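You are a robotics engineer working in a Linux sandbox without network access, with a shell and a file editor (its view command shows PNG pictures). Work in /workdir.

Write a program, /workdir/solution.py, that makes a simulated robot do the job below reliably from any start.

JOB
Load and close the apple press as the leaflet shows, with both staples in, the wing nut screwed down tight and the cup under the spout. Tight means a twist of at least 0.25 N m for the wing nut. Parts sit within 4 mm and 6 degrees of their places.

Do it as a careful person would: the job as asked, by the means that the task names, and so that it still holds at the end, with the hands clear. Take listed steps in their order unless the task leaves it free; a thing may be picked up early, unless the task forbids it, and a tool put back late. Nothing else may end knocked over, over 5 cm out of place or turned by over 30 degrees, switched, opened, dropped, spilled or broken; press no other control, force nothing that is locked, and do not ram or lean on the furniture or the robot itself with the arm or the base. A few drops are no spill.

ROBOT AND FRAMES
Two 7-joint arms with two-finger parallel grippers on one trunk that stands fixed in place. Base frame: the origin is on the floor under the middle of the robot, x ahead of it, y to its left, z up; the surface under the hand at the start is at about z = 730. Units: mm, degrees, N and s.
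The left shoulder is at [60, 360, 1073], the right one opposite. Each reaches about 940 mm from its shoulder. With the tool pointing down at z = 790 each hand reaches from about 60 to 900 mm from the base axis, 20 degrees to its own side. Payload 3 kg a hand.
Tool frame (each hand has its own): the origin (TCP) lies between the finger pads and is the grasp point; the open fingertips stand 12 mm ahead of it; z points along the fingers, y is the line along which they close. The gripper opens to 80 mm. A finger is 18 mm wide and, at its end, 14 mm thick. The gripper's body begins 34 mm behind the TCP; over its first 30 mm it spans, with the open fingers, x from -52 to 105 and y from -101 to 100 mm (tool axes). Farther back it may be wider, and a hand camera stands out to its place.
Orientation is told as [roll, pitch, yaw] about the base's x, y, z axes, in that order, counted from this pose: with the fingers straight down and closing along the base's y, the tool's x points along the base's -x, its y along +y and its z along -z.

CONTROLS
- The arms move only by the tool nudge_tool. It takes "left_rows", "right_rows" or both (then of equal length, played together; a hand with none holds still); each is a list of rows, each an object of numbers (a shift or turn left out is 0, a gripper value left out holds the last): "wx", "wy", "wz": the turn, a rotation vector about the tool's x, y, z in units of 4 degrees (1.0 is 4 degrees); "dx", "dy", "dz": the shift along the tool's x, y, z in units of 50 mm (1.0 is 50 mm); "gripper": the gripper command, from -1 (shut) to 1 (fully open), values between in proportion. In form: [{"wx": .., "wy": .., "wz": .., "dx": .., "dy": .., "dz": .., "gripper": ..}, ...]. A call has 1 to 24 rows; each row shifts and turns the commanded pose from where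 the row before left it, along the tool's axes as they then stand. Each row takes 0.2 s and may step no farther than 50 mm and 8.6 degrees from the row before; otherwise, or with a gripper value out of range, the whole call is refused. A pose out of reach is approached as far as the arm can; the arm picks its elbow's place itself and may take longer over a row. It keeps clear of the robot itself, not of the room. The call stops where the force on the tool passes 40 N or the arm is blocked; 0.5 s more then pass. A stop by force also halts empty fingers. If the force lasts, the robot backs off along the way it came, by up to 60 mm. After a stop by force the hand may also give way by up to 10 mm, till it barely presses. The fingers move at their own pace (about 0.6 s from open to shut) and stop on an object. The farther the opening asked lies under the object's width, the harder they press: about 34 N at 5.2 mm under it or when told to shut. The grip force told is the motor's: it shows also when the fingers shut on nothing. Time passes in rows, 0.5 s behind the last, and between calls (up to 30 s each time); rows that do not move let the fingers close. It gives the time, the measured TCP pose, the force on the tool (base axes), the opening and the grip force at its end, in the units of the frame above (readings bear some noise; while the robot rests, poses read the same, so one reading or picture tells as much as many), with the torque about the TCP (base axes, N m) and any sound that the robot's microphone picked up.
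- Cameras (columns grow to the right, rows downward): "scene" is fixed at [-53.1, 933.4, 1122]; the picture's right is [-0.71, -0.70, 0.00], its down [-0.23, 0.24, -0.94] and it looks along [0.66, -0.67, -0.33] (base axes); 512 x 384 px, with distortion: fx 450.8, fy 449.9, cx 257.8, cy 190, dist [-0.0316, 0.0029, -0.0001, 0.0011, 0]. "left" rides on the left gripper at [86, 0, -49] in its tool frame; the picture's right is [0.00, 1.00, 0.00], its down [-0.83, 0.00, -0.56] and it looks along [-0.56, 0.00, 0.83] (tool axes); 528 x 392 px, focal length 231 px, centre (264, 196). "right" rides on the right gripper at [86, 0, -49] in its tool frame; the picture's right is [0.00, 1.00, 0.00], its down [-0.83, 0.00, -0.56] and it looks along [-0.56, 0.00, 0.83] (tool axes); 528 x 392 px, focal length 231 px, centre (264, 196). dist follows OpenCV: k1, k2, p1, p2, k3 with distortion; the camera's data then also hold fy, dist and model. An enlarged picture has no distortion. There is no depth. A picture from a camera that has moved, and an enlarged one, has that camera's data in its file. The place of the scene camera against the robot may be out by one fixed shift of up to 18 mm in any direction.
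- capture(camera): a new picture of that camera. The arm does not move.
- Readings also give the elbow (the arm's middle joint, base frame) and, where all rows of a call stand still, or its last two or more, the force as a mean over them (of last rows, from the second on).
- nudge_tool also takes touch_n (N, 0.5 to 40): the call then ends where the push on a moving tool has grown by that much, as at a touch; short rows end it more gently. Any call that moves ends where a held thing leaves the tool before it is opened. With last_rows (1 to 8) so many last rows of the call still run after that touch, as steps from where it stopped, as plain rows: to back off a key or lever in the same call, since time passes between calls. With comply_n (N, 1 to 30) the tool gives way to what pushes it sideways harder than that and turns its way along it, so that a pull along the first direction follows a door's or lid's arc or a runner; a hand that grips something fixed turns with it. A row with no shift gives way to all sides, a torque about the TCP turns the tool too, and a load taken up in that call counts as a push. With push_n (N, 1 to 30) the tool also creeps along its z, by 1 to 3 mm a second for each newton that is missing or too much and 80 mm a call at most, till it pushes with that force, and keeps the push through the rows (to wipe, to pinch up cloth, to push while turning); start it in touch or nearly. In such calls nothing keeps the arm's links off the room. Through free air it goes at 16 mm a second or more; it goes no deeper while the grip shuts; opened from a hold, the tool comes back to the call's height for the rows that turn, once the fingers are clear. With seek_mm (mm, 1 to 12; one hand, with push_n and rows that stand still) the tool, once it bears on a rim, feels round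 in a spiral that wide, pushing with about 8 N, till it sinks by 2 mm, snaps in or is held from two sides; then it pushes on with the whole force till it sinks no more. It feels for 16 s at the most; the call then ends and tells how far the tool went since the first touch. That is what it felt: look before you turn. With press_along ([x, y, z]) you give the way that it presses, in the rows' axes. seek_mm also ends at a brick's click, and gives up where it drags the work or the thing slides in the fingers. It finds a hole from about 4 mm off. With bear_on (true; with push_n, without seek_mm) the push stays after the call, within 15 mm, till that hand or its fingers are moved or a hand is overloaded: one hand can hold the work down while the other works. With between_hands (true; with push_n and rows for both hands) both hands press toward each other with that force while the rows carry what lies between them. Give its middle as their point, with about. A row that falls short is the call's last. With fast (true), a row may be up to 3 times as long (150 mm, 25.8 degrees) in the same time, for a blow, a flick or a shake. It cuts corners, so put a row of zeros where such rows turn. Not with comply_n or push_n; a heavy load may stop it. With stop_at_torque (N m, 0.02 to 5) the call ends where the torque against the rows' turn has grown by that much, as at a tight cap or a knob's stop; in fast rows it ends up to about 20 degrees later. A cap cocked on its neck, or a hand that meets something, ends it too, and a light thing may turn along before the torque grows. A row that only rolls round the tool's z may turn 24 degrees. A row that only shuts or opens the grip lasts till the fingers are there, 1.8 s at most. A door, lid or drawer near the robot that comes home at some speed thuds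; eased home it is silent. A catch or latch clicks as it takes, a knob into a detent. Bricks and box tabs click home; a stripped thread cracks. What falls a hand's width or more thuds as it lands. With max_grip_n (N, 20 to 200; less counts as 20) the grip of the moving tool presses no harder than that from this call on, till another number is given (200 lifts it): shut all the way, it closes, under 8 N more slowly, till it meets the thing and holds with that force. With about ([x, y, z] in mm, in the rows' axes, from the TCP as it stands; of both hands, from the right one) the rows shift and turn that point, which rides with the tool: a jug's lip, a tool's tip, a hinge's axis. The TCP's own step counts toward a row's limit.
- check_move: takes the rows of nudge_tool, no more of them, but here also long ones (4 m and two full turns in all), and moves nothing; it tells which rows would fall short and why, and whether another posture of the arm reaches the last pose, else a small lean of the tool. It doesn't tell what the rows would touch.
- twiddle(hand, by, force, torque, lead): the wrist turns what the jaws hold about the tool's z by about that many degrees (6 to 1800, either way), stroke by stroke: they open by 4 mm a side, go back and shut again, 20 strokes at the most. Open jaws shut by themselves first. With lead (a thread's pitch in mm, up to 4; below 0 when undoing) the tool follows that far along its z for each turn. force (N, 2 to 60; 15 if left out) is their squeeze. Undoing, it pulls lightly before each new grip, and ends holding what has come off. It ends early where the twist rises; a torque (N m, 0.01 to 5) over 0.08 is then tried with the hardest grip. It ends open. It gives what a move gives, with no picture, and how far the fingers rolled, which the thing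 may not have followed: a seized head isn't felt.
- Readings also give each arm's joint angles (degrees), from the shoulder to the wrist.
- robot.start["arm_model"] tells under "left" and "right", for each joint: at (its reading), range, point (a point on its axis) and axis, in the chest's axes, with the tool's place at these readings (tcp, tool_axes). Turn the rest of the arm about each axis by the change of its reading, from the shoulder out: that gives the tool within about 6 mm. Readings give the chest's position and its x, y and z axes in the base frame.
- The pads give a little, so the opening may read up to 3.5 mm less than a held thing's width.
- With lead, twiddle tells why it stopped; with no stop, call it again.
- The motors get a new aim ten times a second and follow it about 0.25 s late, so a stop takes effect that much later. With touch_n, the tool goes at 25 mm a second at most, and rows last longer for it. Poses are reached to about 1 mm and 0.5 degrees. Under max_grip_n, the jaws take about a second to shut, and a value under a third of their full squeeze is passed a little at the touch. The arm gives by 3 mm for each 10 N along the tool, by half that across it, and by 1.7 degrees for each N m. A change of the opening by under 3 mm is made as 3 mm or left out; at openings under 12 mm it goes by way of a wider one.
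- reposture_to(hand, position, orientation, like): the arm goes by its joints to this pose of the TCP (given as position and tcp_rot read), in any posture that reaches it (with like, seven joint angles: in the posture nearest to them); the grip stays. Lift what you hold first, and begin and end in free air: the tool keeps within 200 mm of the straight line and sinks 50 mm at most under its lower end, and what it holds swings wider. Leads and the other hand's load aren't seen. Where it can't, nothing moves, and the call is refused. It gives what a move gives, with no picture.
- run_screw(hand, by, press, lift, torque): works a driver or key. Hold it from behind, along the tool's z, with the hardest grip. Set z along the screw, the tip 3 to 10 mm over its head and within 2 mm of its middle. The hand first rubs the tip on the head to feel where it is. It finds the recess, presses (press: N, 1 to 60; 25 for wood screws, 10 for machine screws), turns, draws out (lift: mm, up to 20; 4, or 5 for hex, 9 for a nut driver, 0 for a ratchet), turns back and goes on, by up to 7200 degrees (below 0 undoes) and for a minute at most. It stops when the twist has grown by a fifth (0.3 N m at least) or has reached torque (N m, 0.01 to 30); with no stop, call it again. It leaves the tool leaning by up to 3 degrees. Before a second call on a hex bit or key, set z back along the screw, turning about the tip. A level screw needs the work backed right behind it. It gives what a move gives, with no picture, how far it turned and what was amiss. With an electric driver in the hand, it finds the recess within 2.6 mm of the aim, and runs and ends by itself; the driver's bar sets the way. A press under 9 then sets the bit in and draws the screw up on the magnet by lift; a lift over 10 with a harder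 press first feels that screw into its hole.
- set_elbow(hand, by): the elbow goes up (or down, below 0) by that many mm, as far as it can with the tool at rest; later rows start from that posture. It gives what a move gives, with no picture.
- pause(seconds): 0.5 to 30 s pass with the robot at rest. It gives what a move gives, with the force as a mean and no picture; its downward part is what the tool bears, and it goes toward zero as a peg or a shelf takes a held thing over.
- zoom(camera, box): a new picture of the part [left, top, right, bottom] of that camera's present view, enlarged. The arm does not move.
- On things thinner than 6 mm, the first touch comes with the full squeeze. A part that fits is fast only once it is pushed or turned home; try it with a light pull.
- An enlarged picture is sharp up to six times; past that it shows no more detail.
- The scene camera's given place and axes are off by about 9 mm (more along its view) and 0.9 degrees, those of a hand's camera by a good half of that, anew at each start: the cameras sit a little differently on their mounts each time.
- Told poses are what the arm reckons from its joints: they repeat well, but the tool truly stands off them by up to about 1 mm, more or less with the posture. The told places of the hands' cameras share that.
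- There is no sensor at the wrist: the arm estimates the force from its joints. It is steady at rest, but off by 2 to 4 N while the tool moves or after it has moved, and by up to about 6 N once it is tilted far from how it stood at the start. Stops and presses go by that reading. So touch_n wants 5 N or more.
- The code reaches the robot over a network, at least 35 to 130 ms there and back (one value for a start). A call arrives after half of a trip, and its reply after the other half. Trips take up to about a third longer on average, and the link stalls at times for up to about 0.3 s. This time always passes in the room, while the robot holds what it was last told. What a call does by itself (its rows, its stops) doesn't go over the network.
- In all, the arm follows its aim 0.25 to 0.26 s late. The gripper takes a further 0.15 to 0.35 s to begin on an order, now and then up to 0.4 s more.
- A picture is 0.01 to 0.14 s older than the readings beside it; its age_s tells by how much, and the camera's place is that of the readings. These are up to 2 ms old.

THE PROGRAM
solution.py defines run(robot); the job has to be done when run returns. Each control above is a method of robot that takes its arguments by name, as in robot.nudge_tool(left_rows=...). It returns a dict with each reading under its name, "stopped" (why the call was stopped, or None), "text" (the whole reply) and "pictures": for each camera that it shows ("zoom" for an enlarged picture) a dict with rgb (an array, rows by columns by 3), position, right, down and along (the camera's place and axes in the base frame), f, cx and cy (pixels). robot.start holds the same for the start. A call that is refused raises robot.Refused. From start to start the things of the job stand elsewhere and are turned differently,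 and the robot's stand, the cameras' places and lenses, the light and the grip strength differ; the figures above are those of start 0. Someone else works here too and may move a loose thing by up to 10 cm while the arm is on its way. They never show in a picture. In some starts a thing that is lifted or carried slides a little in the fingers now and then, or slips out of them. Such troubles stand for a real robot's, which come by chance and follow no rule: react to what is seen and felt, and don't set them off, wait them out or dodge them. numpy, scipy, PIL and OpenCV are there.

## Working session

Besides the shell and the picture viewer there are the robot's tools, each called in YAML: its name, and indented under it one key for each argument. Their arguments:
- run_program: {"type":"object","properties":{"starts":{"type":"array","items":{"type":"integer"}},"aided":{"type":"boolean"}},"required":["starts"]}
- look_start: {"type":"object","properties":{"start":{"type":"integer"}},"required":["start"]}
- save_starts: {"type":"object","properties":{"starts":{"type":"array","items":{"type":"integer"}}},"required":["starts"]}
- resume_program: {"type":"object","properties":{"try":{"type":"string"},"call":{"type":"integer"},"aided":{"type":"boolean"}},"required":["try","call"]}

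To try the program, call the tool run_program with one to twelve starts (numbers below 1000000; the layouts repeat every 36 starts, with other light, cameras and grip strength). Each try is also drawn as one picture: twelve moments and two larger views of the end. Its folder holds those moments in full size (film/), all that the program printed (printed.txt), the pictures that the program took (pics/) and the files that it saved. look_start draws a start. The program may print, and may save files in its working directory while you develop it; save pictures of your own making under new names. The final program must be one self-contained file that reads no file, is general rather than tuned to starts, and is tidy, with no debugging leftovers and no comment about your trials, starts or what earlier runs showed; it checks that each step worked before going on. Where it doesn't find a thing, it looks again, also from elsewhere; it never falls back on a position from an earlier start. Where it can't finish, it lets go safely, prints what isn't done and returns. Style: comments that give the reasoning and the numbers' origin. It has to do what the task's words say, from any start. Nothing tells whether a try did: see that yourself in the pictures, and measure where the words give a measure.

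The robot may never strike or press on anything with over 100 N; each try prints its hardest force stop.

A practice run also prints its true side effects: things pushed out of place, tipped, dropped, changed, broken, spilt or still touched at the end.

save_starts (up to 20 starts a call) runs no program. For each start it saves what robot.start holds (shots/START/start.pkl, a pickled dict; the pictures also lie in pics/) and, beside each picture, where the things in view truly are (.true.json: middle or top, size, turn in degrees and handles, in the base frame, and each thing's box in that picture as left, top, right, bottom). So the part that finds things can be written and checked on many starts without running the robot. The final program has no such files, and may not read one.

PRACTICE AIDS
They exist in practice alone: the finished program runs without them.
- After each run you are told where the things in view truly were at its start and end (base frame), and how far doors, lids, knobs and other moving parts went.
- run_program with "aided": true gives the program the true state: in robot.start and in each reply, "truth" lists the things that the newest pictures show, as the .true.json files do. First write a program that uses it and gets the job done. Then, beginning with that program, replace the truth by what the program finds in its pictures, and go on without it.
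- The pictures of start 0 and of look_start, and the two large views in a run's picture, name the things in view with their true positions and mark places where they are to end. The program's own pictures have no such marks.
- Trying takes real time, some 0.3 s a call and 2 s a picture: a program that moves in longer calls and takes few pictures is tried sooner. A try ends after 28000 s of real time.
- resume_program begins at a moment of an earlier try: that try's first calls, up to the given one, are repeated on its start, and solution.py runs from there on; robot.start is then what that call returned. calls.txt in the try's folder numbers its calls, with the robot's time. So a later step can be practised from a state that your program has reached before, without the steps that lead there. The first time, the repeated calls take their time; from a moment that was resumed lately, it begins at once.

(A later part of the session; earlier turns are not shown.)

```bash
cd /workdir; ls tmp dev dev/src; cat tmp/pa.txt | cut -c1-260; ps aux | grep python | head
```

```text
dev:
build.sh
cfg.py
dev.py
e1.py
exp.py
exp_hand.py
geo.py
lay.py
lib0.py
logs.py
meas.py
phys.py
press.py
shapefit.py
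src
src_v1
src_v2

dev/src:
10_geometry.py
20_parts.py
30_planning.py
40_hands.py
50_vision.py
60_job.py

tmp:
a.png
au.py
b.png
cl.py
col.py
e1.py
e2.py
e3.py
e4.py
ed.py
f1.py
f1a.txt
f1b.txt
f2.py
g0.txt
g1.txt
gen.py
layouts.pkl
m0.png
m12.png
mo.py
mont.py
o1
o1.txt
o2
o2.txt
p1.py
p2.py
p3.py
p4.py
p5.py
pa.txt
pb.txt
q.py
q2.py
q3.py
q4.py
q5.py
q6.py
q7.py
refcams.pkl
shape_bag.pkl
shape_bag.png
shape_basket half.pkl
shape_basket half.png
shape_block.pkl
shape_block.png
shape_board.pkl
shape_board.png
shape_cup.pkl
shape_cup.png
shape_stand.pkl
shape_stand.png
shape_staple holder.pkl
shape_staple holder.png
shape_staple.pkl
shape_staple.png
shape_thrust plate.pkl
shape_thrust plate.png
sl.py
sl2.py
stat.py
state.py
tr.py
v1.py
v2.py
v3.py
v4.py
v5.py
v6.py
v7.py
v8.py
v8_41.pkl
v8_45.pkl
x.py
0 18 20 bag:l25/1 bag:l25/2 bas:l52/4 bas:l-25/6>T bas:l45/5 sta:l0/0 sta:l20/1 boa:l0/1 boa:r0/2 blo:l20/2 blo:l20/2 blo:l20/1 blo:r-20/1 thr:r0/0 win:r0/0 cup:l-21/3
1 18 20 bag:l15/2 bag:l0~/8>T bag:l25/2 bas:l52/4 bas:l45/5 sta:l0/0 sta:l0/1 boa:l0/1 boa:l0/1 blo:l-20/3 blo:l20/3 blo:l20/1 blo:l20/2 thr:l0/0 win:r0/4>T win:l0/0 cup:l-21/2
2 18 21 bag:l-25/1 bag:l-15/2 bas:l45/4 bas:l52/5 sta:l0/0 sta:l0/1 boa:l0/1 boa:r0/4>T boa:l0/1 blo:l45/1 blo:l35/2 blo:l20/1 blo:l20/2 thr:r-20/1 win:r0/3>T win:l0/0 cup:r-28/1
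3 18 18 bag:l25/2 bag:l25/2 bas:l45/3 bas:l52/4 sta:l0/0 sta:l20/2 boa:l0/1 boa:r0/1 blo:l45/1 blo:l20/2 blo:r20/1 blo:l20/1 thr:r0/0 win:r0/1 cup:l0/5>T cup:r-21/2
agent     1553  0.0  0.0   4320  2668 ?        S    02:42   0:00 grep python
```

```bash
cd /workdir; export OMP_NUM_THREADS=1 OPENBLAS_NUM_THREADS=1; (python3 tmp/p1.py $(seq 18 35) > tmp/pb.txt 2>&1 &); cat dev/src/10_geometry.py dev/src/20_parts.py
```

```text
"""Loads and closes the apple press with two arms, guided by the hand cameras.

The parts are found in a survey of the table and measured by fitting solid models to
the edges in the pictures. A planner picks hand and grip for each part; the screw
stands high above most places, so the hand mostly has to lean. A part that no grip
takes straight to its place is put down on a free spot first. Each part is looked at
before the grip, in the hand, and in its place. Units: mm, degrees, N.
"""
import itertools
from collections import Counter
from dataclasses import dataclass, replace
from functools import cache, cached_property

import cv2
import numpy as np
from numpy.linalg import inv, norm
from scipy.ndimage import maximum_filter1d
from scipy.spatial import ConvexHull, cKDTree
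from scipy.spatial.transform import Rotation

HANDS = ("left", "right")
TABLE = 730.0  # height of the table, from the task


class Trouble(Exception):
    """A step did not work. The text tells what was seen or felt; thing is what to take another look at."""

    def __init__(self, text, thing=None):
        super().__init__(text)
        self.thing = thing


class Lost(Trouble):
    """A thing has to be looked for anew."""

    def __init__(self, thing, how="is no longer where it was"):
        super().__init__(f"the {thing.kind.name} {how}", thing)


def besides(things, *left_out):
    return [thing for thing in things if thing not in left_out]


# ---------------------------------------------------------------- frames and solids

def rot(vector):
    return Rotation.from_rotvec(vector, degrees=True).as_matrix()


def rotvec(matrix):
    return Rotation.from_matrix(matrix).as_rotvec(degrees=True)


def frame(position=(0, 0, 0), axes=np.eye(3)):
    pose = np.eye(4)
    pose[:3, :3], pose[:3, 3] = axes, position
    return pose


def upright(x, y, z, yaw):
    return frame((x, y, z), rot([0, 0, yaw]))


def twist(step):
    """The frame for three shifts and three turns."""
    return frame(step[:3], rot(step[3:6]))


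def apply(pose, points):
    return np.asarray(points, float) @ pose[:3, :3].T + pose[:3, 3]


def shifted(pose, x=0.0, y=0.0, z=0.0):
    return frame((x, y, z)) @ pose


def at_height(pose, z):
    return shifted(pose, z=z - pose[2, 3])


def yaw_of(pose):
    return np.degrees(np.arctan2(pose[1, 0] - pose[0, 1], pose[0, 0] + pose[1, 1]))


def tilt_of(pose):
    return np.degrees(np.arccos(np.clip(pose[2, 2], -1, 1)))


def wrap(angle, period=360.0):
    return (angle + period / 2) % period - period / 2


def between(start, end, share):
    turn = rot(share * rotvec(end[:3, :3] @ start[:3, :3].T))
    return frame(start[:3, 3] + share * (end[:3, 3] - start[:3, 3]), turn @ start[:3, :3])


def apart(first, second):
    """Distance and angle between two frames."""
    return norm(first[:3, 3] - second[:3, 3]), norm(rotvec(first[:3, :3].T @ second[:3, :3]))


def box(x0, x1, y0, y1, z0, z1):
    return np.array(list(itertools.product((x0, x1), (y0, y1), (z0, z1))), float)


def arc(radius, z, first, last, count, x=0.0, y=0.0):
    angle = np.radians(np.linspace(first, last, count))
    return np.c_[x + radius * np.cos(angle), y + radius * np.sin(angle), np.full(count, float(z))]


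def circle(radius, z, x=0.0, y=0.0, count=36):
    return arc(radius, z, 0, 360 - 360 / count, count, x, y)


def lathe(profile, x=0.0, y=0.0, count=36):
    return np.vstack([circle(radius, z, x, y, count) for radius, z in profile])


def segment(radius, chord, z, count=19):
    """The outline of the part of a disc that lies beyond y = chord."""
    first = np.degrees(np.arcsin(chord / radius))
    return arc(radius, z, first, 180 - first, count)


class Solid:
    """The convex hull of some points; a plain one hides things but shows no edges."""

    def __init__(self, points, plain=False):
        hull = ConvexHull(points)
        faces = hull.equations
        self.corners = hull.points[hull.vertices]
        self.triangles = hull.points[hull.simplices]
        self.planes = faces[np.unique(np.round(faces, 4), axis=0, return_index=True)[1]]
        self.middle = self.corners.mean(0)
        self.radius = norm(self.corners - self.middle, axis=1).max()
        edges = [[*hull.points[np.delete(hull.simplices[i], k)], faces[i, :3], faces[j, :3]]
                 for i in range(len(faces)) for k, j in enumerate(hull.neighbors[i])
                 if j > i and faces[i, :3] @ faces[j, :3] < 0.99999 and not plain]
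        self.edges = np.array(edges).reshape(-1, 4, 3)  # two ends, two face normals

    def surface(self, gap):
        """Points all over the solid, about gap apart."""
        points = []
        for a, b, c in self.triangles:
            count = int(np.ceil(max(norm(a - b), norm(b - c), norm(c - a)) / gap)) * 2
            i, j = np.tril_indices(count + 1)
            points.append(a + np.outer(i, b - a) / count + np.outer(j, c - b) / count)
        points = np.vstack([self.corners] + points)
        keep = np.unique(np.round(points / gap), axis=0, return_index=True)[1]
        return points[np.union1d(keep, np.arange(len(self.corners)))]


class Shape:
    """Convex solids, and closed lines drawn on their level faces (holes, rims, the cup's ring)."""

    def __init__(self, solids, lines=()):
        self.solids = solids
        self.corners = np.vstack([solid.corners for solid in solids])
        self.middle = (self.corners.min(0) + self.corners.max(0)) / 2
        self.radius = norm(self.corners - self.middle, axis=1).max()
        drawn = [np.stack([line, np.roll(line, 1, 0), 0 * line + [0, 0, 1], 0 * line], 1) for line in lines]
        self.edges = np.vstack([solid.edges for solid in solids] + drawn)

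    def surface(self, gap):
        return np.vstack([solid.surface(gap) for solid in self.solids])

    def reach(self, eye, rays, swell):
        """How far each ray from the eye gets before it meets the shape, grown by swell."""
        reach = np.full(len(rays), np.inf)
        for solid in self.solids:
            middle = solid.middle - eye
            near = np.flatnonzero(middle @ middle - (rays @ middle) ** 2 < (solid.radius + 5) ** 2)
            if len(near):
                slope = rays[near] @ solid.planes[:, :3].T + 1e-12
                cuts = (swell - solid.planes[:, :3] @ eye - solid.planes[:, 3]) / slope
                enters = np.where(slope < 0, cuts, 0).max(1)
                leaves = np.where(slope > 0, cuts, np.inf).min(1)
                reach[near] = np.minimum(reach[near], np.where(enters < leaves, enters, np.inf))
        return reach

    def outline(self, eye, gap):
        """Points on the silhouette and the creases in sight, with their directions.

        They are gap radians apart as seen from the eye, or more where that gives over 600.
        """
        a, b, first, second = self.edges.transpose(1, 0, 2)
        front, back = ((eye - a) * first).sum(1) > 0, ((eye - a) * second).sum(1) > 0
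        shown = (front != back) | (front & ((first * second).sum(1) < 0.5))
        a, b = a[shown], b[shown]
        length = norm(np.cross(a - eye, b - eye), axis=1) / (((a + b) / 2 - eye) ** 2).sum(1)
        ends = np.cumsum(length)
        along = np.arange(gap / 2, ends[-1], max(gap, ends[-1] / 600))
        k = np.searchsorted(ends, along)
        points = b[k] - (b - a)[k] * ((ends[k] - along) / length[k])[:, None]
        distance = norm(points - eye, axis=1)
        seen = self.reach(eye, (points - eye) / distance[:, None], -0.15) > distance - 0.4
        return points[seen], ((b - a) / norm(b - a, axis=1)[:, None])[k[seen]]

    def holds(self, points, swell):
        """Which points lie in the shape, grown by swell."""
        return np.any([(points @ solid.planes[:, :3].T + solid.planes[:, 3]).max(-1) < swell
                       for solid in self.solids], 0)

# ---------------------------------------------------------------- the parts
# Sizes are measured in enlarged pictures of the parts. Each frame lies on the part's
# foot; for half-round parts in the middle of the full circle, the part towards +y.
# The stand's frame lies on the table under the screw, x towards the spout.

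BASE_TOP, TRAY_FLOOR, DISC_TOP, SCREW_TOP = 18.0, 76.0, 80.0, 248.0
BAG_HEIGHT, BASKET_HEIGHT, LUG_TOP = 74.0, 88.0, 74.0
BOARD_THICKNESS, BLOCK_HEIGHT, PLATE_HEIGHT = 12.0, 22.0, 20.0
STAVE_PITCH, HOLE_X, HOLE_Y, RING_X = 16.15, 95.0, 12.0, 146.4
PRONG, HOLDER_TOP, HOLDER_SEAT = 30.0, 34.0, 31.0


def stand_shape():
    return Shape([Solid(box(-109.2, 189.4, -109.4, 109.4, 0, BASE_TOP - 0.6)),
                  Solid(lathe([(103, 72), (103, 89.8)], count=48)),
                  Solid(box(102, 129, -12, 12, 70.4, 89.8)),
                  Solid(lathe([(7.9, DISC_TOP), (7.9, SCREW_TOP - 2.5), (6, SCREW_TOP - 0.5)], count=20))],
                 [circle(28.2, BASE_TOP, RING_X), circle(31.3, BASE_TOP, RING_X), circle(98.9, 90, count=48)])


def bag_shape():
    profile = [(67, 17, 0), (71, 15, 6), (71.6, 14.8, 20), (71.4, 15, 66), (68.3, 16.1, 71), (65, 17.2, 73.3),
               (60, 21, BAG_HEIGHT)]
    return Shape([Solid(np.vstack([segment(*ring) for ring in profile]))])


def basket_shape():
    staves = [Solid(apply(upright(0, 0, 0, 90 + k * STAVE_PITCH), box(75.3, 83, -8.6, 8.6, 0, BASKET_HEIGHT - 0.2)))
              for k in range(-5, 6)]
    lugs = [Solid(box(83, 103.8, 4.1, 19.7, 58, LUG_TOP) * [side, 1, 1]) for side in (1, -1)]
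    return Shape(staves + lugs, [circle(3.5, LUG_TOP + 0.2, side * HOLE_X, HOLE_Y, 16) for side in (1, -1)])


def staple_shape():
    prongs = [Solid(lathe([(1.1, 0), (2.4, 5), (2.4, PRONG + 1)], y=side * 11.6, count=12)) for side in (1, -1)]
    return Shape(prongs + [Solid(box(-3.5, 3.5, -15.6, 15.6, PRONG + 0.9, PRONG + 6)),
                           Solid(box(-1.9, 1.9, -10.7, 10.7, PRONG + 6, PRONG + 30))])


def holder_shape():
    return Shape([Solid(box(-18, 18, -55, 55, 0, HOLDER_TOP - 0.5)), Solid(box(-28, 28, -60, 60, 0, 2.5))])


def board_shape():
    plank = np.vstack([segment(73.8, 2.2, z) for z in (0, BOARD_THICKNESS - 0.4)])
    return Shape([Solid(plank), Solid(box(-19.6, 19.6, 34.4, 48.5, BOARD_THICKNESS - 0.4, 27.2))])


def block_shape():
    return Shape([Solid(box(-11.7, 11.7, -49.5, 49.5, 0, BLOCK_HEIGHT - 0.4))])


def plate_shape():
    return Shape([Solid(lathe([(44.1, 0), (44.1, 5.6)])), Solid(lathe([(17, 5.6), (17, PLATE_HEIGHT)]))],
                 [circle(8.8, PLATE_HEIGHT + 0.2)])


def nut_shape():
    wings = [Solid(lathe([(radius, side * a), (radius, side * b)], count=16)[:, [2, 0, 1]] + [0, 0, 18])
             for side in (1, -1) for radius, a, b in ((5.6, 17, 45), (8.4, 45, 58))]
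    return Shape([Solid(lathe([(18, 0), (18, 30)]))] + wings, [circle(8, 30.2)])


def cup_shape():
    return Shape([Solid(lathe([(22.9, 0), (27.1, 44.5)]))], [circle(23.9, 44.7)])


def leaflet_shape():
    # An A3 card that leans back on a prop; x runs along its lower edge, y backwards.
    return Shape([Solid(np.vstack([box(-211, 211, -88, -86, 0, 0), box(-211, 211, 58, 60, 258, 258)])),
                  Solid(np.vstack([box(-200, 200, -80, 88, 0, 0), box(-200, 200, 56, 57, 248, 248)]), plain=True)])


# ---------------------------------------------------------------- the gripper and its grips

DOWN = np.diag([-1.0, 1.0, -1.0])  # the tool's axes at roll = pitch = yaw = 0
CAMERA = frame((86, 0, -49), Rotation.from_matrix([[0, -0.827, -0.562], [1, 0, 0], [0, -0.562, 0.827]]).as_matrix())
SIGHT = rot([0, -24, 0])[:, 2]  # the middle of what the camera sees past the fingers

# Tool frame; from the task's figures and from pictures taken by the other hand.
# A finger's y counts from its pad.
FINGER = Shape([Solid(box(-8.6, 8.6, 0, 9.5, -6, 9.6)), Solid(box(-8.6, 8.6, 9.6, 14.5, -6, 9.6)),
                Solid(np.vstack([box(-8.6, 8.6, 8.4, 15.9, -6, -6), box(-11, 11, 17.5, 25, -23.4, -23.4)])),
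                Solid(box(-11, 11, 12.5, 25, -40, -23.4), plain=True)])
HOUSING = Shape([Solid(np.vstack([box(-19, 19, -102, 101, -35, -35), box(-25, 25, -104, 101, -112, -112)])),
                 Solid(box(-52, -28, -17, 17, -77, -40)),
                 Solid(box(74, 108, -14, 14, -70, -33)),
                 Solid(np.vstack([box(74, 80, -5, 5, -68, -56), box(22, 28, -5, 5, -108, -96)])),
                 Solid(lathe([(46, -105), (46, -260)], count=12)),
                 Solid(box(-40, 40, -90, -40, -152, -108))])
FINGER_POINTS = np.vstack([FINGER.surface(4), Solid(box(-9, 9, 0, 14, 9, 12)).surface(4)])  # it touches 12 mm ahead
HOUSING_POINTS = HOUSING.surface(9)


def finger_points(opening):
    one = FINGER_POINTS + [0, opening / 2, 0]
    return np.vstack([one, one * [1, -1, 1]])


def in_hand(points, opening, swell):
    """Which points, in the tool's frame, lie in the gripper, grown by swell."""
    folded = np.c_[points[:, 0], np.abs(points[:, 1]) - opening / 2, points[:, 2]]
    return HOUSING.holds(points, swell) | FINGER.holds(folded, swell)


def tool_axes(heading, lean, roll=0.0):
    """The hand leans towards the heading, the camera on its upper side; below 0 away from it."""
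    return rot([0, 0, heading]) @ rot([roll, 0, 0]) @ rot([0, lean, 0]) @ DOWN


class Grip:
    """A way to hold a part: the tool's frame in the part's. Low cost means a surer hold.

    A grip that is rolled or skewed against the part's faces, which may themselves slant, gets to more
    places. The part may then turn between the pads, so such a grip is not exact: it only serves to move it aside.
    """

    def __init__(self, x, y, tip, heading, lean, width, cost=0.0, roll=0.0, skew=0.0, exact=True, slant=0.0):
        # tip is the height of the fingers' lowest corner: 12 mm ahead of the TCP, 9 mm aside.
        depth = 12 * np.cos(np.radians(lean)) + 9 * abs(np.sin(np.radians(lean)))
        self.tool = frame((x, y, tip + depth), tool_axes(heading + skew, lean, slant + roll))
        self.width, self.lean, self.roll, self.skew, self.rest = width, lean, roll, skew, None
        self.span = width / np.cos(np.radians(skew)) + 18 * np.tan(np.radians([abs(skew), abs(roll)])).sum()
        self.exact = exact and not roll and not skew
        self.cost = cost + abs(lean) / 60 + abs(roll) / 8 + abs(skew) / 18

    def swung(self, pose):
        """Where a skewed grip may turn the part to while the jaws shut."""
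        middle = apply(pose, self.tool[:3, 3])
        return frame(middle, rot([0, 0, self.skew])) @ frame(-middle) @ pose


def bag_grips():
    # Across the bag. At the press the inner finger has to pass the screw, hence off the middle.
    for x, heading, lean in itertools.product((0, 26, -26), (0, 180), (0, 15, -15, 25, -25, 35, 45)):
        back = np.sqrt(72 ** 2 - max(abs(x) - 9, 0) ** 2)
        yield Grip(x, (15 + back) / 2, 46 + max(lean - 30, 0) / 4, heading, lean, back - 15, abs(x) / 40)
    # At the edge of the reach also nearer to an end, where the two faces are askew anyway.
    for x, heading, lean in itertools.product((0, 26, -26, 44, -44), (0, 180), (0, -30, 30, 45)):
        back, wedge = np.sqrt(72 ** 2 - x ** 2), np.degrees(np.arcsin(x / 72)) / 2
        for roll, skew in itertools.product((0, 12, -12, 22, -22), (0, 15, -15, 30, -30)):
            yield Grip(x, (15 + back) / 2, 54, heading, lean, back - 14, abs(x) / 25, roll, skew - wedge, exact=False)


def basket_grips():
    # On the top of one stave; the middle ones carry the half in balance. At the press
    # only 10 mm of it stand above the bag, so the shallow grip is for taking it from there.
    for k, flip, lean in itertools.product(range(-4, 5), (0, 180), (0, -25, 25, 45, 52)):
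        x, y, _ = apply(upright(0, 0, 0, k * STAVE_PITCH), [0, 79.2, 0])
        for depth, cost in ((15, 0), (8.5, 2)):
            yield Grip(x, y, BASKET_HEIGHT - depth, k * STAVE_PITCH + flip, lean, 9, cost + 0.15 * k * k)


def staple_grips():
    # By the tab's narrow sides the gripper's long body passes beside the screw.
    # The more the hand leans, the less of the prongs its camera sees.
    for (x, tip), heading, lean in itertools.product(((2, 11), (-2, 11), (0, 16)), (0, 180), (0, -15, -30, 20, 40)):
        yield Grip(x, 0, PRONG + tip, heading, lean, 22, max(lean, 0) / 40 + (tip - 11) / 20)
    for heading, lean in itertools.product((90, -90), (0, -25, 25, 45)):
        yield Grip(0, 0, PRONG + 11, heading, lean, 5, 1.0)
    # At the edge of the reach, to lay it down nearer by.
    for heading, lean in itertools.product(range(0, 360, 90), (-42, 58)):
        yield Grip(0, 0, PRONG + 13, heading, lean, 5 if heading % 180 else 22, 1.0, exact=False)


def board_grips():
    # By the handle, lengthwise or across.
    for flip, lean in itertools.product((0, 180), (0, -20, 20, -35, 35, 45)):
        yield Grip(0, 41.4, BOARD_THICKNESS + 2, 90 + flip, lean, 39.5)
        for x in (0, 10, -10):
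            yield Grip(x, 41.4, BOARD_THICKNESS + 2, flip, lean, 14.5, 0.2 + abs(x) / 40)


def block_grips():
    for y, heading, lean in itertools.product((0, 14, -14, 26, -26), (90, -90), (0, -20, 20, -35, 35, 45)):
        yield Grip(0, y, 3, heading, lean, 24, abs(y) / 40)
    # Next to the press or the leaflet, the gripper's long body has to turn or tilt away.
    for y, heading, lean, side in itertools.product((0, 32, -32), (90, -90), (0, -35, 35), (1, -1)):
        for roll, skew in ((0, 30), (0, 45), (15, 0), (15, 30), (-15, 30)):
            yield Grip(0, y, 13 if roll else 3, heading, lean, 24, abs(y) / 40, side * roll, side * skew)


def plate_grips():
    for heading, lean in itertools.product(range(0, 360, 30), (0, -20, 20, 35)):
        yield Grip(0, 0, 7.5, heading, lean, 34)


def nut_grips():
    # By the hub; the wings pass out between the fingers up to 40 degrees askew.
    for flip, askew, tip in itertools.product((0, 180), (0, 20, -20, 40, -40), (9, 18)):
        for lean, roll in ((0, 0), (-25, 0), (25, 0), (0, 15), (0, -15)):
            yield Grip(0, 0, tip, flip + askew, lean, 36, abs(askew) / 50 + (tip - 9) / 20, roll, exact=not lean)


def cup_grips():
    # A high grip, a little off the middle, keeps the hand clearer of the spout.
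    for heading in range(0, 360, 15):
        for lean in (0, -15, -28, -40, 20, 40, 58):
            yield Grip(0, 0, 19, heading, lean, 52.5)
        for lean in (0, -10, -21):
            yield Grip(*rot([0, 0, heading])[:2, 0] * -5, 33, heading, lean, 53.5, 0.6)


def pinches(spots, tip, heading, width, slant=0.0, cost=0.0):
    """Grips on a part that has tipped over, at spots which leave room for the other hand."""
    return [Grip(x, y, tip, heading + flip, lean, width, cost, roll, skew, slant=slant * np.cos(np.radians(flip)))
            for (x, y), flip, lean in itertools.product(spots, (0, 180), (0, -20, 20, 40))
            for roll, skew in ((0, 0), (0, 25), (0, -25), (0, 45), (0, -45), (18, 0), (-18, 0))]


class Rest:
    """A way for a part to lie on something level; turn takes it there from upright.

    period is the turn about the vertical after which it looks the same, 0 if it is round, and
    levels are the heights at which its section is telling. The grips are given as it lies.
    """

    def __init__(self, shape, turn, period, levels, grips=()):
        axes = rot(turn)
        self.frame = frame((0, 0, -(shape.corners @ axes[2]).min()), axes)
        self.centred = shifted(self.frame, *-(axes @ shape.middle)[:2])
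        self.period, self.yaws, self.levels = period, range(0, period or 10, 10), levels
        self.choices = list(itertools.product(HANDS, grips := list(grips)))
        for grip in grips:
            grip.tool, grip.rest = inv(self.frame) @ grip.tool, self

    def at(self, x, y, z, yaw):
        """The part's frame when it lies like this, its middle over a point."""
        return upright(x, y, z, yaw) @ self.centred

    def tilt(self, pose):
        return tilt_of(pose @ inv(self.frame))


class Kind:
    """A sort of part. tint is its colour against the table's (see tints_of); its first rest is upright."""

    def __init__(self, name, shape, count, tint, upright_rest, *other_rests):
        self.name, self.shape, self.count, self.tint = name, shape, count, tint
        self.upright = Rest(shape, (0, 0, 0), *upright_rest)
        self.rests = [self.upright] + [Rest(shape, *rest) for rest in other_rests]
        self.points = shape.surface(9)
        self.core = np.vstack([0.6 * solid.surface(9) + 0.4 * solid.middle for solid in shape.solids])


FINGERTIP = Kind("finger", FINGER, 2, None, (360, ()))
GRIPPER = Kind("gripper", HOUSING, 2, None, (360, ()))
STAND = Kind("stand", stand_shape(), 1, (1.1, 0.18), (360, (17, 86)))
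LEAFLET = Kind("leaflet", leaflet_shape(), 1, None, (360, (2,)))
LEAFLET.upright.yaws = range(-120, -55, 5)  # it faces its reader
HOLDER = Kind("staple holder", holder_shape(), 1, (0.23, 0.38), (180, (33,)))
BAG = Kind("bag", bag_shape(), 2, (0.12, 0.26), (360, (25, 62), bag_grips()),
           ((90, 0, 0), 360, (20,), pinches([(30, -37), (-30, -37)], 18, 0, BAG_HEIGHT)),
           ((-90, 0, 0), 360, (54,), pinches([(30, 37), (-30, 37)], 27, 0, BAG_HEIGHT)))
BASKET = Kind("basket half", basket_shape(), 2, (0.25, 0.25), (360, (40, 86), basket_grips()),
              ((-90, 0, 0), 360, (6, 72), pinches([(79, 25)], 64, 90, 10, 9) + pinches([(-79, 25)], 64, 90, 10, -9)),
              ((90, 0, 0), 360, (10, 74)),
              ((0, 180, 0), 360, (40, 86), [grip for grip in basket_grips() if grip.cost < 1.1 and abs(grip.lean) < 50]))
STAPLE = Kind("staple", staple_shape(), 2, (0.25, 0.6), (180, (PRONG + 3,), staple_grips()),
              ((0, 90, 0), 360, (5,), pinches([(PRONG - 1, 0)], 1, 0, 31) + pinches([(14, 0)], 1, 0, 28, cost=1)
               + pinches([(PRONG + 20, 0)], 1, 0, 22, cost=1)))
BOARD = Kind("board", board_shape(), 2, (0.15, 0.29), (360, (11,), board_grips()),
             ((154, 0, 0), 360, (22,), pinches([(0, -37)], 13, 0, 72, -13)))
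BLOCK = Kind("block", block_shape(), 4, (0.25, 0.15), (180, (21,), block_grips()),
             ((0, 90, 0), 180, (23,), pinches([(11, 34), (11, -34)], 4, 90, BLOCK_HEIGHT)))
PLATE = Kind("thrust plate", plate_shape(), 1, (-0.55, 0.13), (0, (5,), plate_grips()), ((180, 0, 0), 0, (19,)))
NUT = Kind("wing nut", nut_shape(), 1, (0.9, 0.08), (180, (18,), nut_grips()),
           ((90, 0, 0), 360, (18,), pinches([(33, -18), (-33, -18)], 7, 0, 11) + pinches([(50, -18), (-50, -18)], 7, 0, 17)
            + pinches([(0, -15)], 7, 0, 30) + pinches([(0, -1)], 7, 90, 36, cost=1)),
           ((180, 0, 0), 180, (12,), pinches([(33, 0), (-33, 0)], 2, 0, 11) + pinches([(0, 0)], 9, 0, 36)))
CUP = Kind("cup", cup_shape(), 1, (-0.02, -0.07), (0, (43,), cup_grips()),
           ((0, 84.6, 0), 360, (25,), pinches([(13, 0)], 14, 0, 49)),
           ((0, 180, 0), 0, (43,), [grip for heading in (0, 60, 120) for grip in pinches([(0, 0)], 27, heading, 48)]))


class Thing:
    """A part and where it is believed to be; place is set once it sits on the press."""

    def __init__(self, kind, pose):
        self.kind, self.pose, self.place, self.detours = kind, pose, None, 0

    def middle(self):
        return apply(self.pose, self.kind.shape.middle)

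    @property
    def rest(self):
        return min(self.kind.rests, key=lambda rest: rest.tilt(self.pose))

    def slack(self, shift):
        """The spread (see Body) if it may be off by about this much. What lies level is kept level."""
        turn, askew = min(shift, 60 * shift / self.kind.shape.radius), self.rest.tilt(self.pose) > 0.01
        return shift, shift, askew, askew, askew, turn if self.rest.period or askew else 0

    def reach(self, eye, rays):
        """How far each ray from the eye gets before it comes within 1 mm of the thing."""
        reach = np.full(len(rays), np.inf)
        near = norm(np.cross(rays, self.middle() - eye), axis=1) < self.kind.shape.radius + 1
        if near.any():
            reach[near] = self.kind.shape.reach(apply(inv(self.pose), eye), rays[near] @ self.pose[:3, :3], 1.0)
        return reach


def fingers_at(tool, opening):
    return [Thing(FINGERTIP, tool @ upright(0, 0, 0, yaw) @ frame((0, opening / 2, 0))) for yaw in (0, 180)]


class Place:
    """Where a part goes, in the stand's frame.

    It comes in level from the offset entry, at the height rise above the place, and
    then sinks. It may stop short by fall: where the fingers find no room, or the thread begins.
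    """

    def __init__(self, kind, pose, entry=(0, 0), rise=20.0, fall=0.0, period=None):
        self.kind, self.pose, self.entry, self.rise, self.fall = kind, pose, entry, rise, fall
        self.period = kind.upright.period if period is None else period

    def poses(self):
        return [self.pose @ upright(0, 0, 0, yaw) for yaw in range(0, 360, self.period or 30)]


def leaflet_steps():
    """The leaflet's steps 2 to 10; x and y are scaled off its view from above."""
    boards = DISC_TOP + BAG_HEIGHT
    lower = boards + BOARD_THICKNESS
    upper = lower + BLOCK_HEIGHT
    plate = upper + BLOCK_HEIGHT
    nut = plate + PLATE_HEIGHT
    sides = (1, -1)
    return [[Place(BAG, upright(0, 0, DISC_TOP, 90 - 90 * s), (0, 45 * s), 25) for s in sides],
            [Place(BASKET, upright(0, 0, TRAY_FLOOR, 90 - 90 * s), (0, 60 * s), 30, fall=8) for s in sides],
            [Place(STAPLE, upright(HOLE_X * s, 0, TRAY_FLOOR + LUG_TOP - PRONG, 0), (15 * s, 0), PRONG + 8)
             for s in sides],
            [Place(BOARD, upright(0, 0, boards, 90 - 90 * s), (0, 40 * s), 42) for s in sides],
            [Place(BLOCK, upright(40 * s, 0, lower, 0), (20 * s, 0), 28) for s in sides],
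            [Place(BLOCK, upright(0, 30 * s, upper, 90), (0, 25 * s), 15) for s in sides],
            [Place(PLATE, upright(0, 0, plate, 0), rise=SCREW_TOP - plate + 8)],
            [Place(NUT, upright(0, 0, nut, 0), rise=SCREW_TOP - nut + 8, fall=SCREW_TOP - nut - 6, period=0)],
            [Place(CUP, upright(RING_X, 0, BASE_TOP, 0), (16, 0), 4)]]
```

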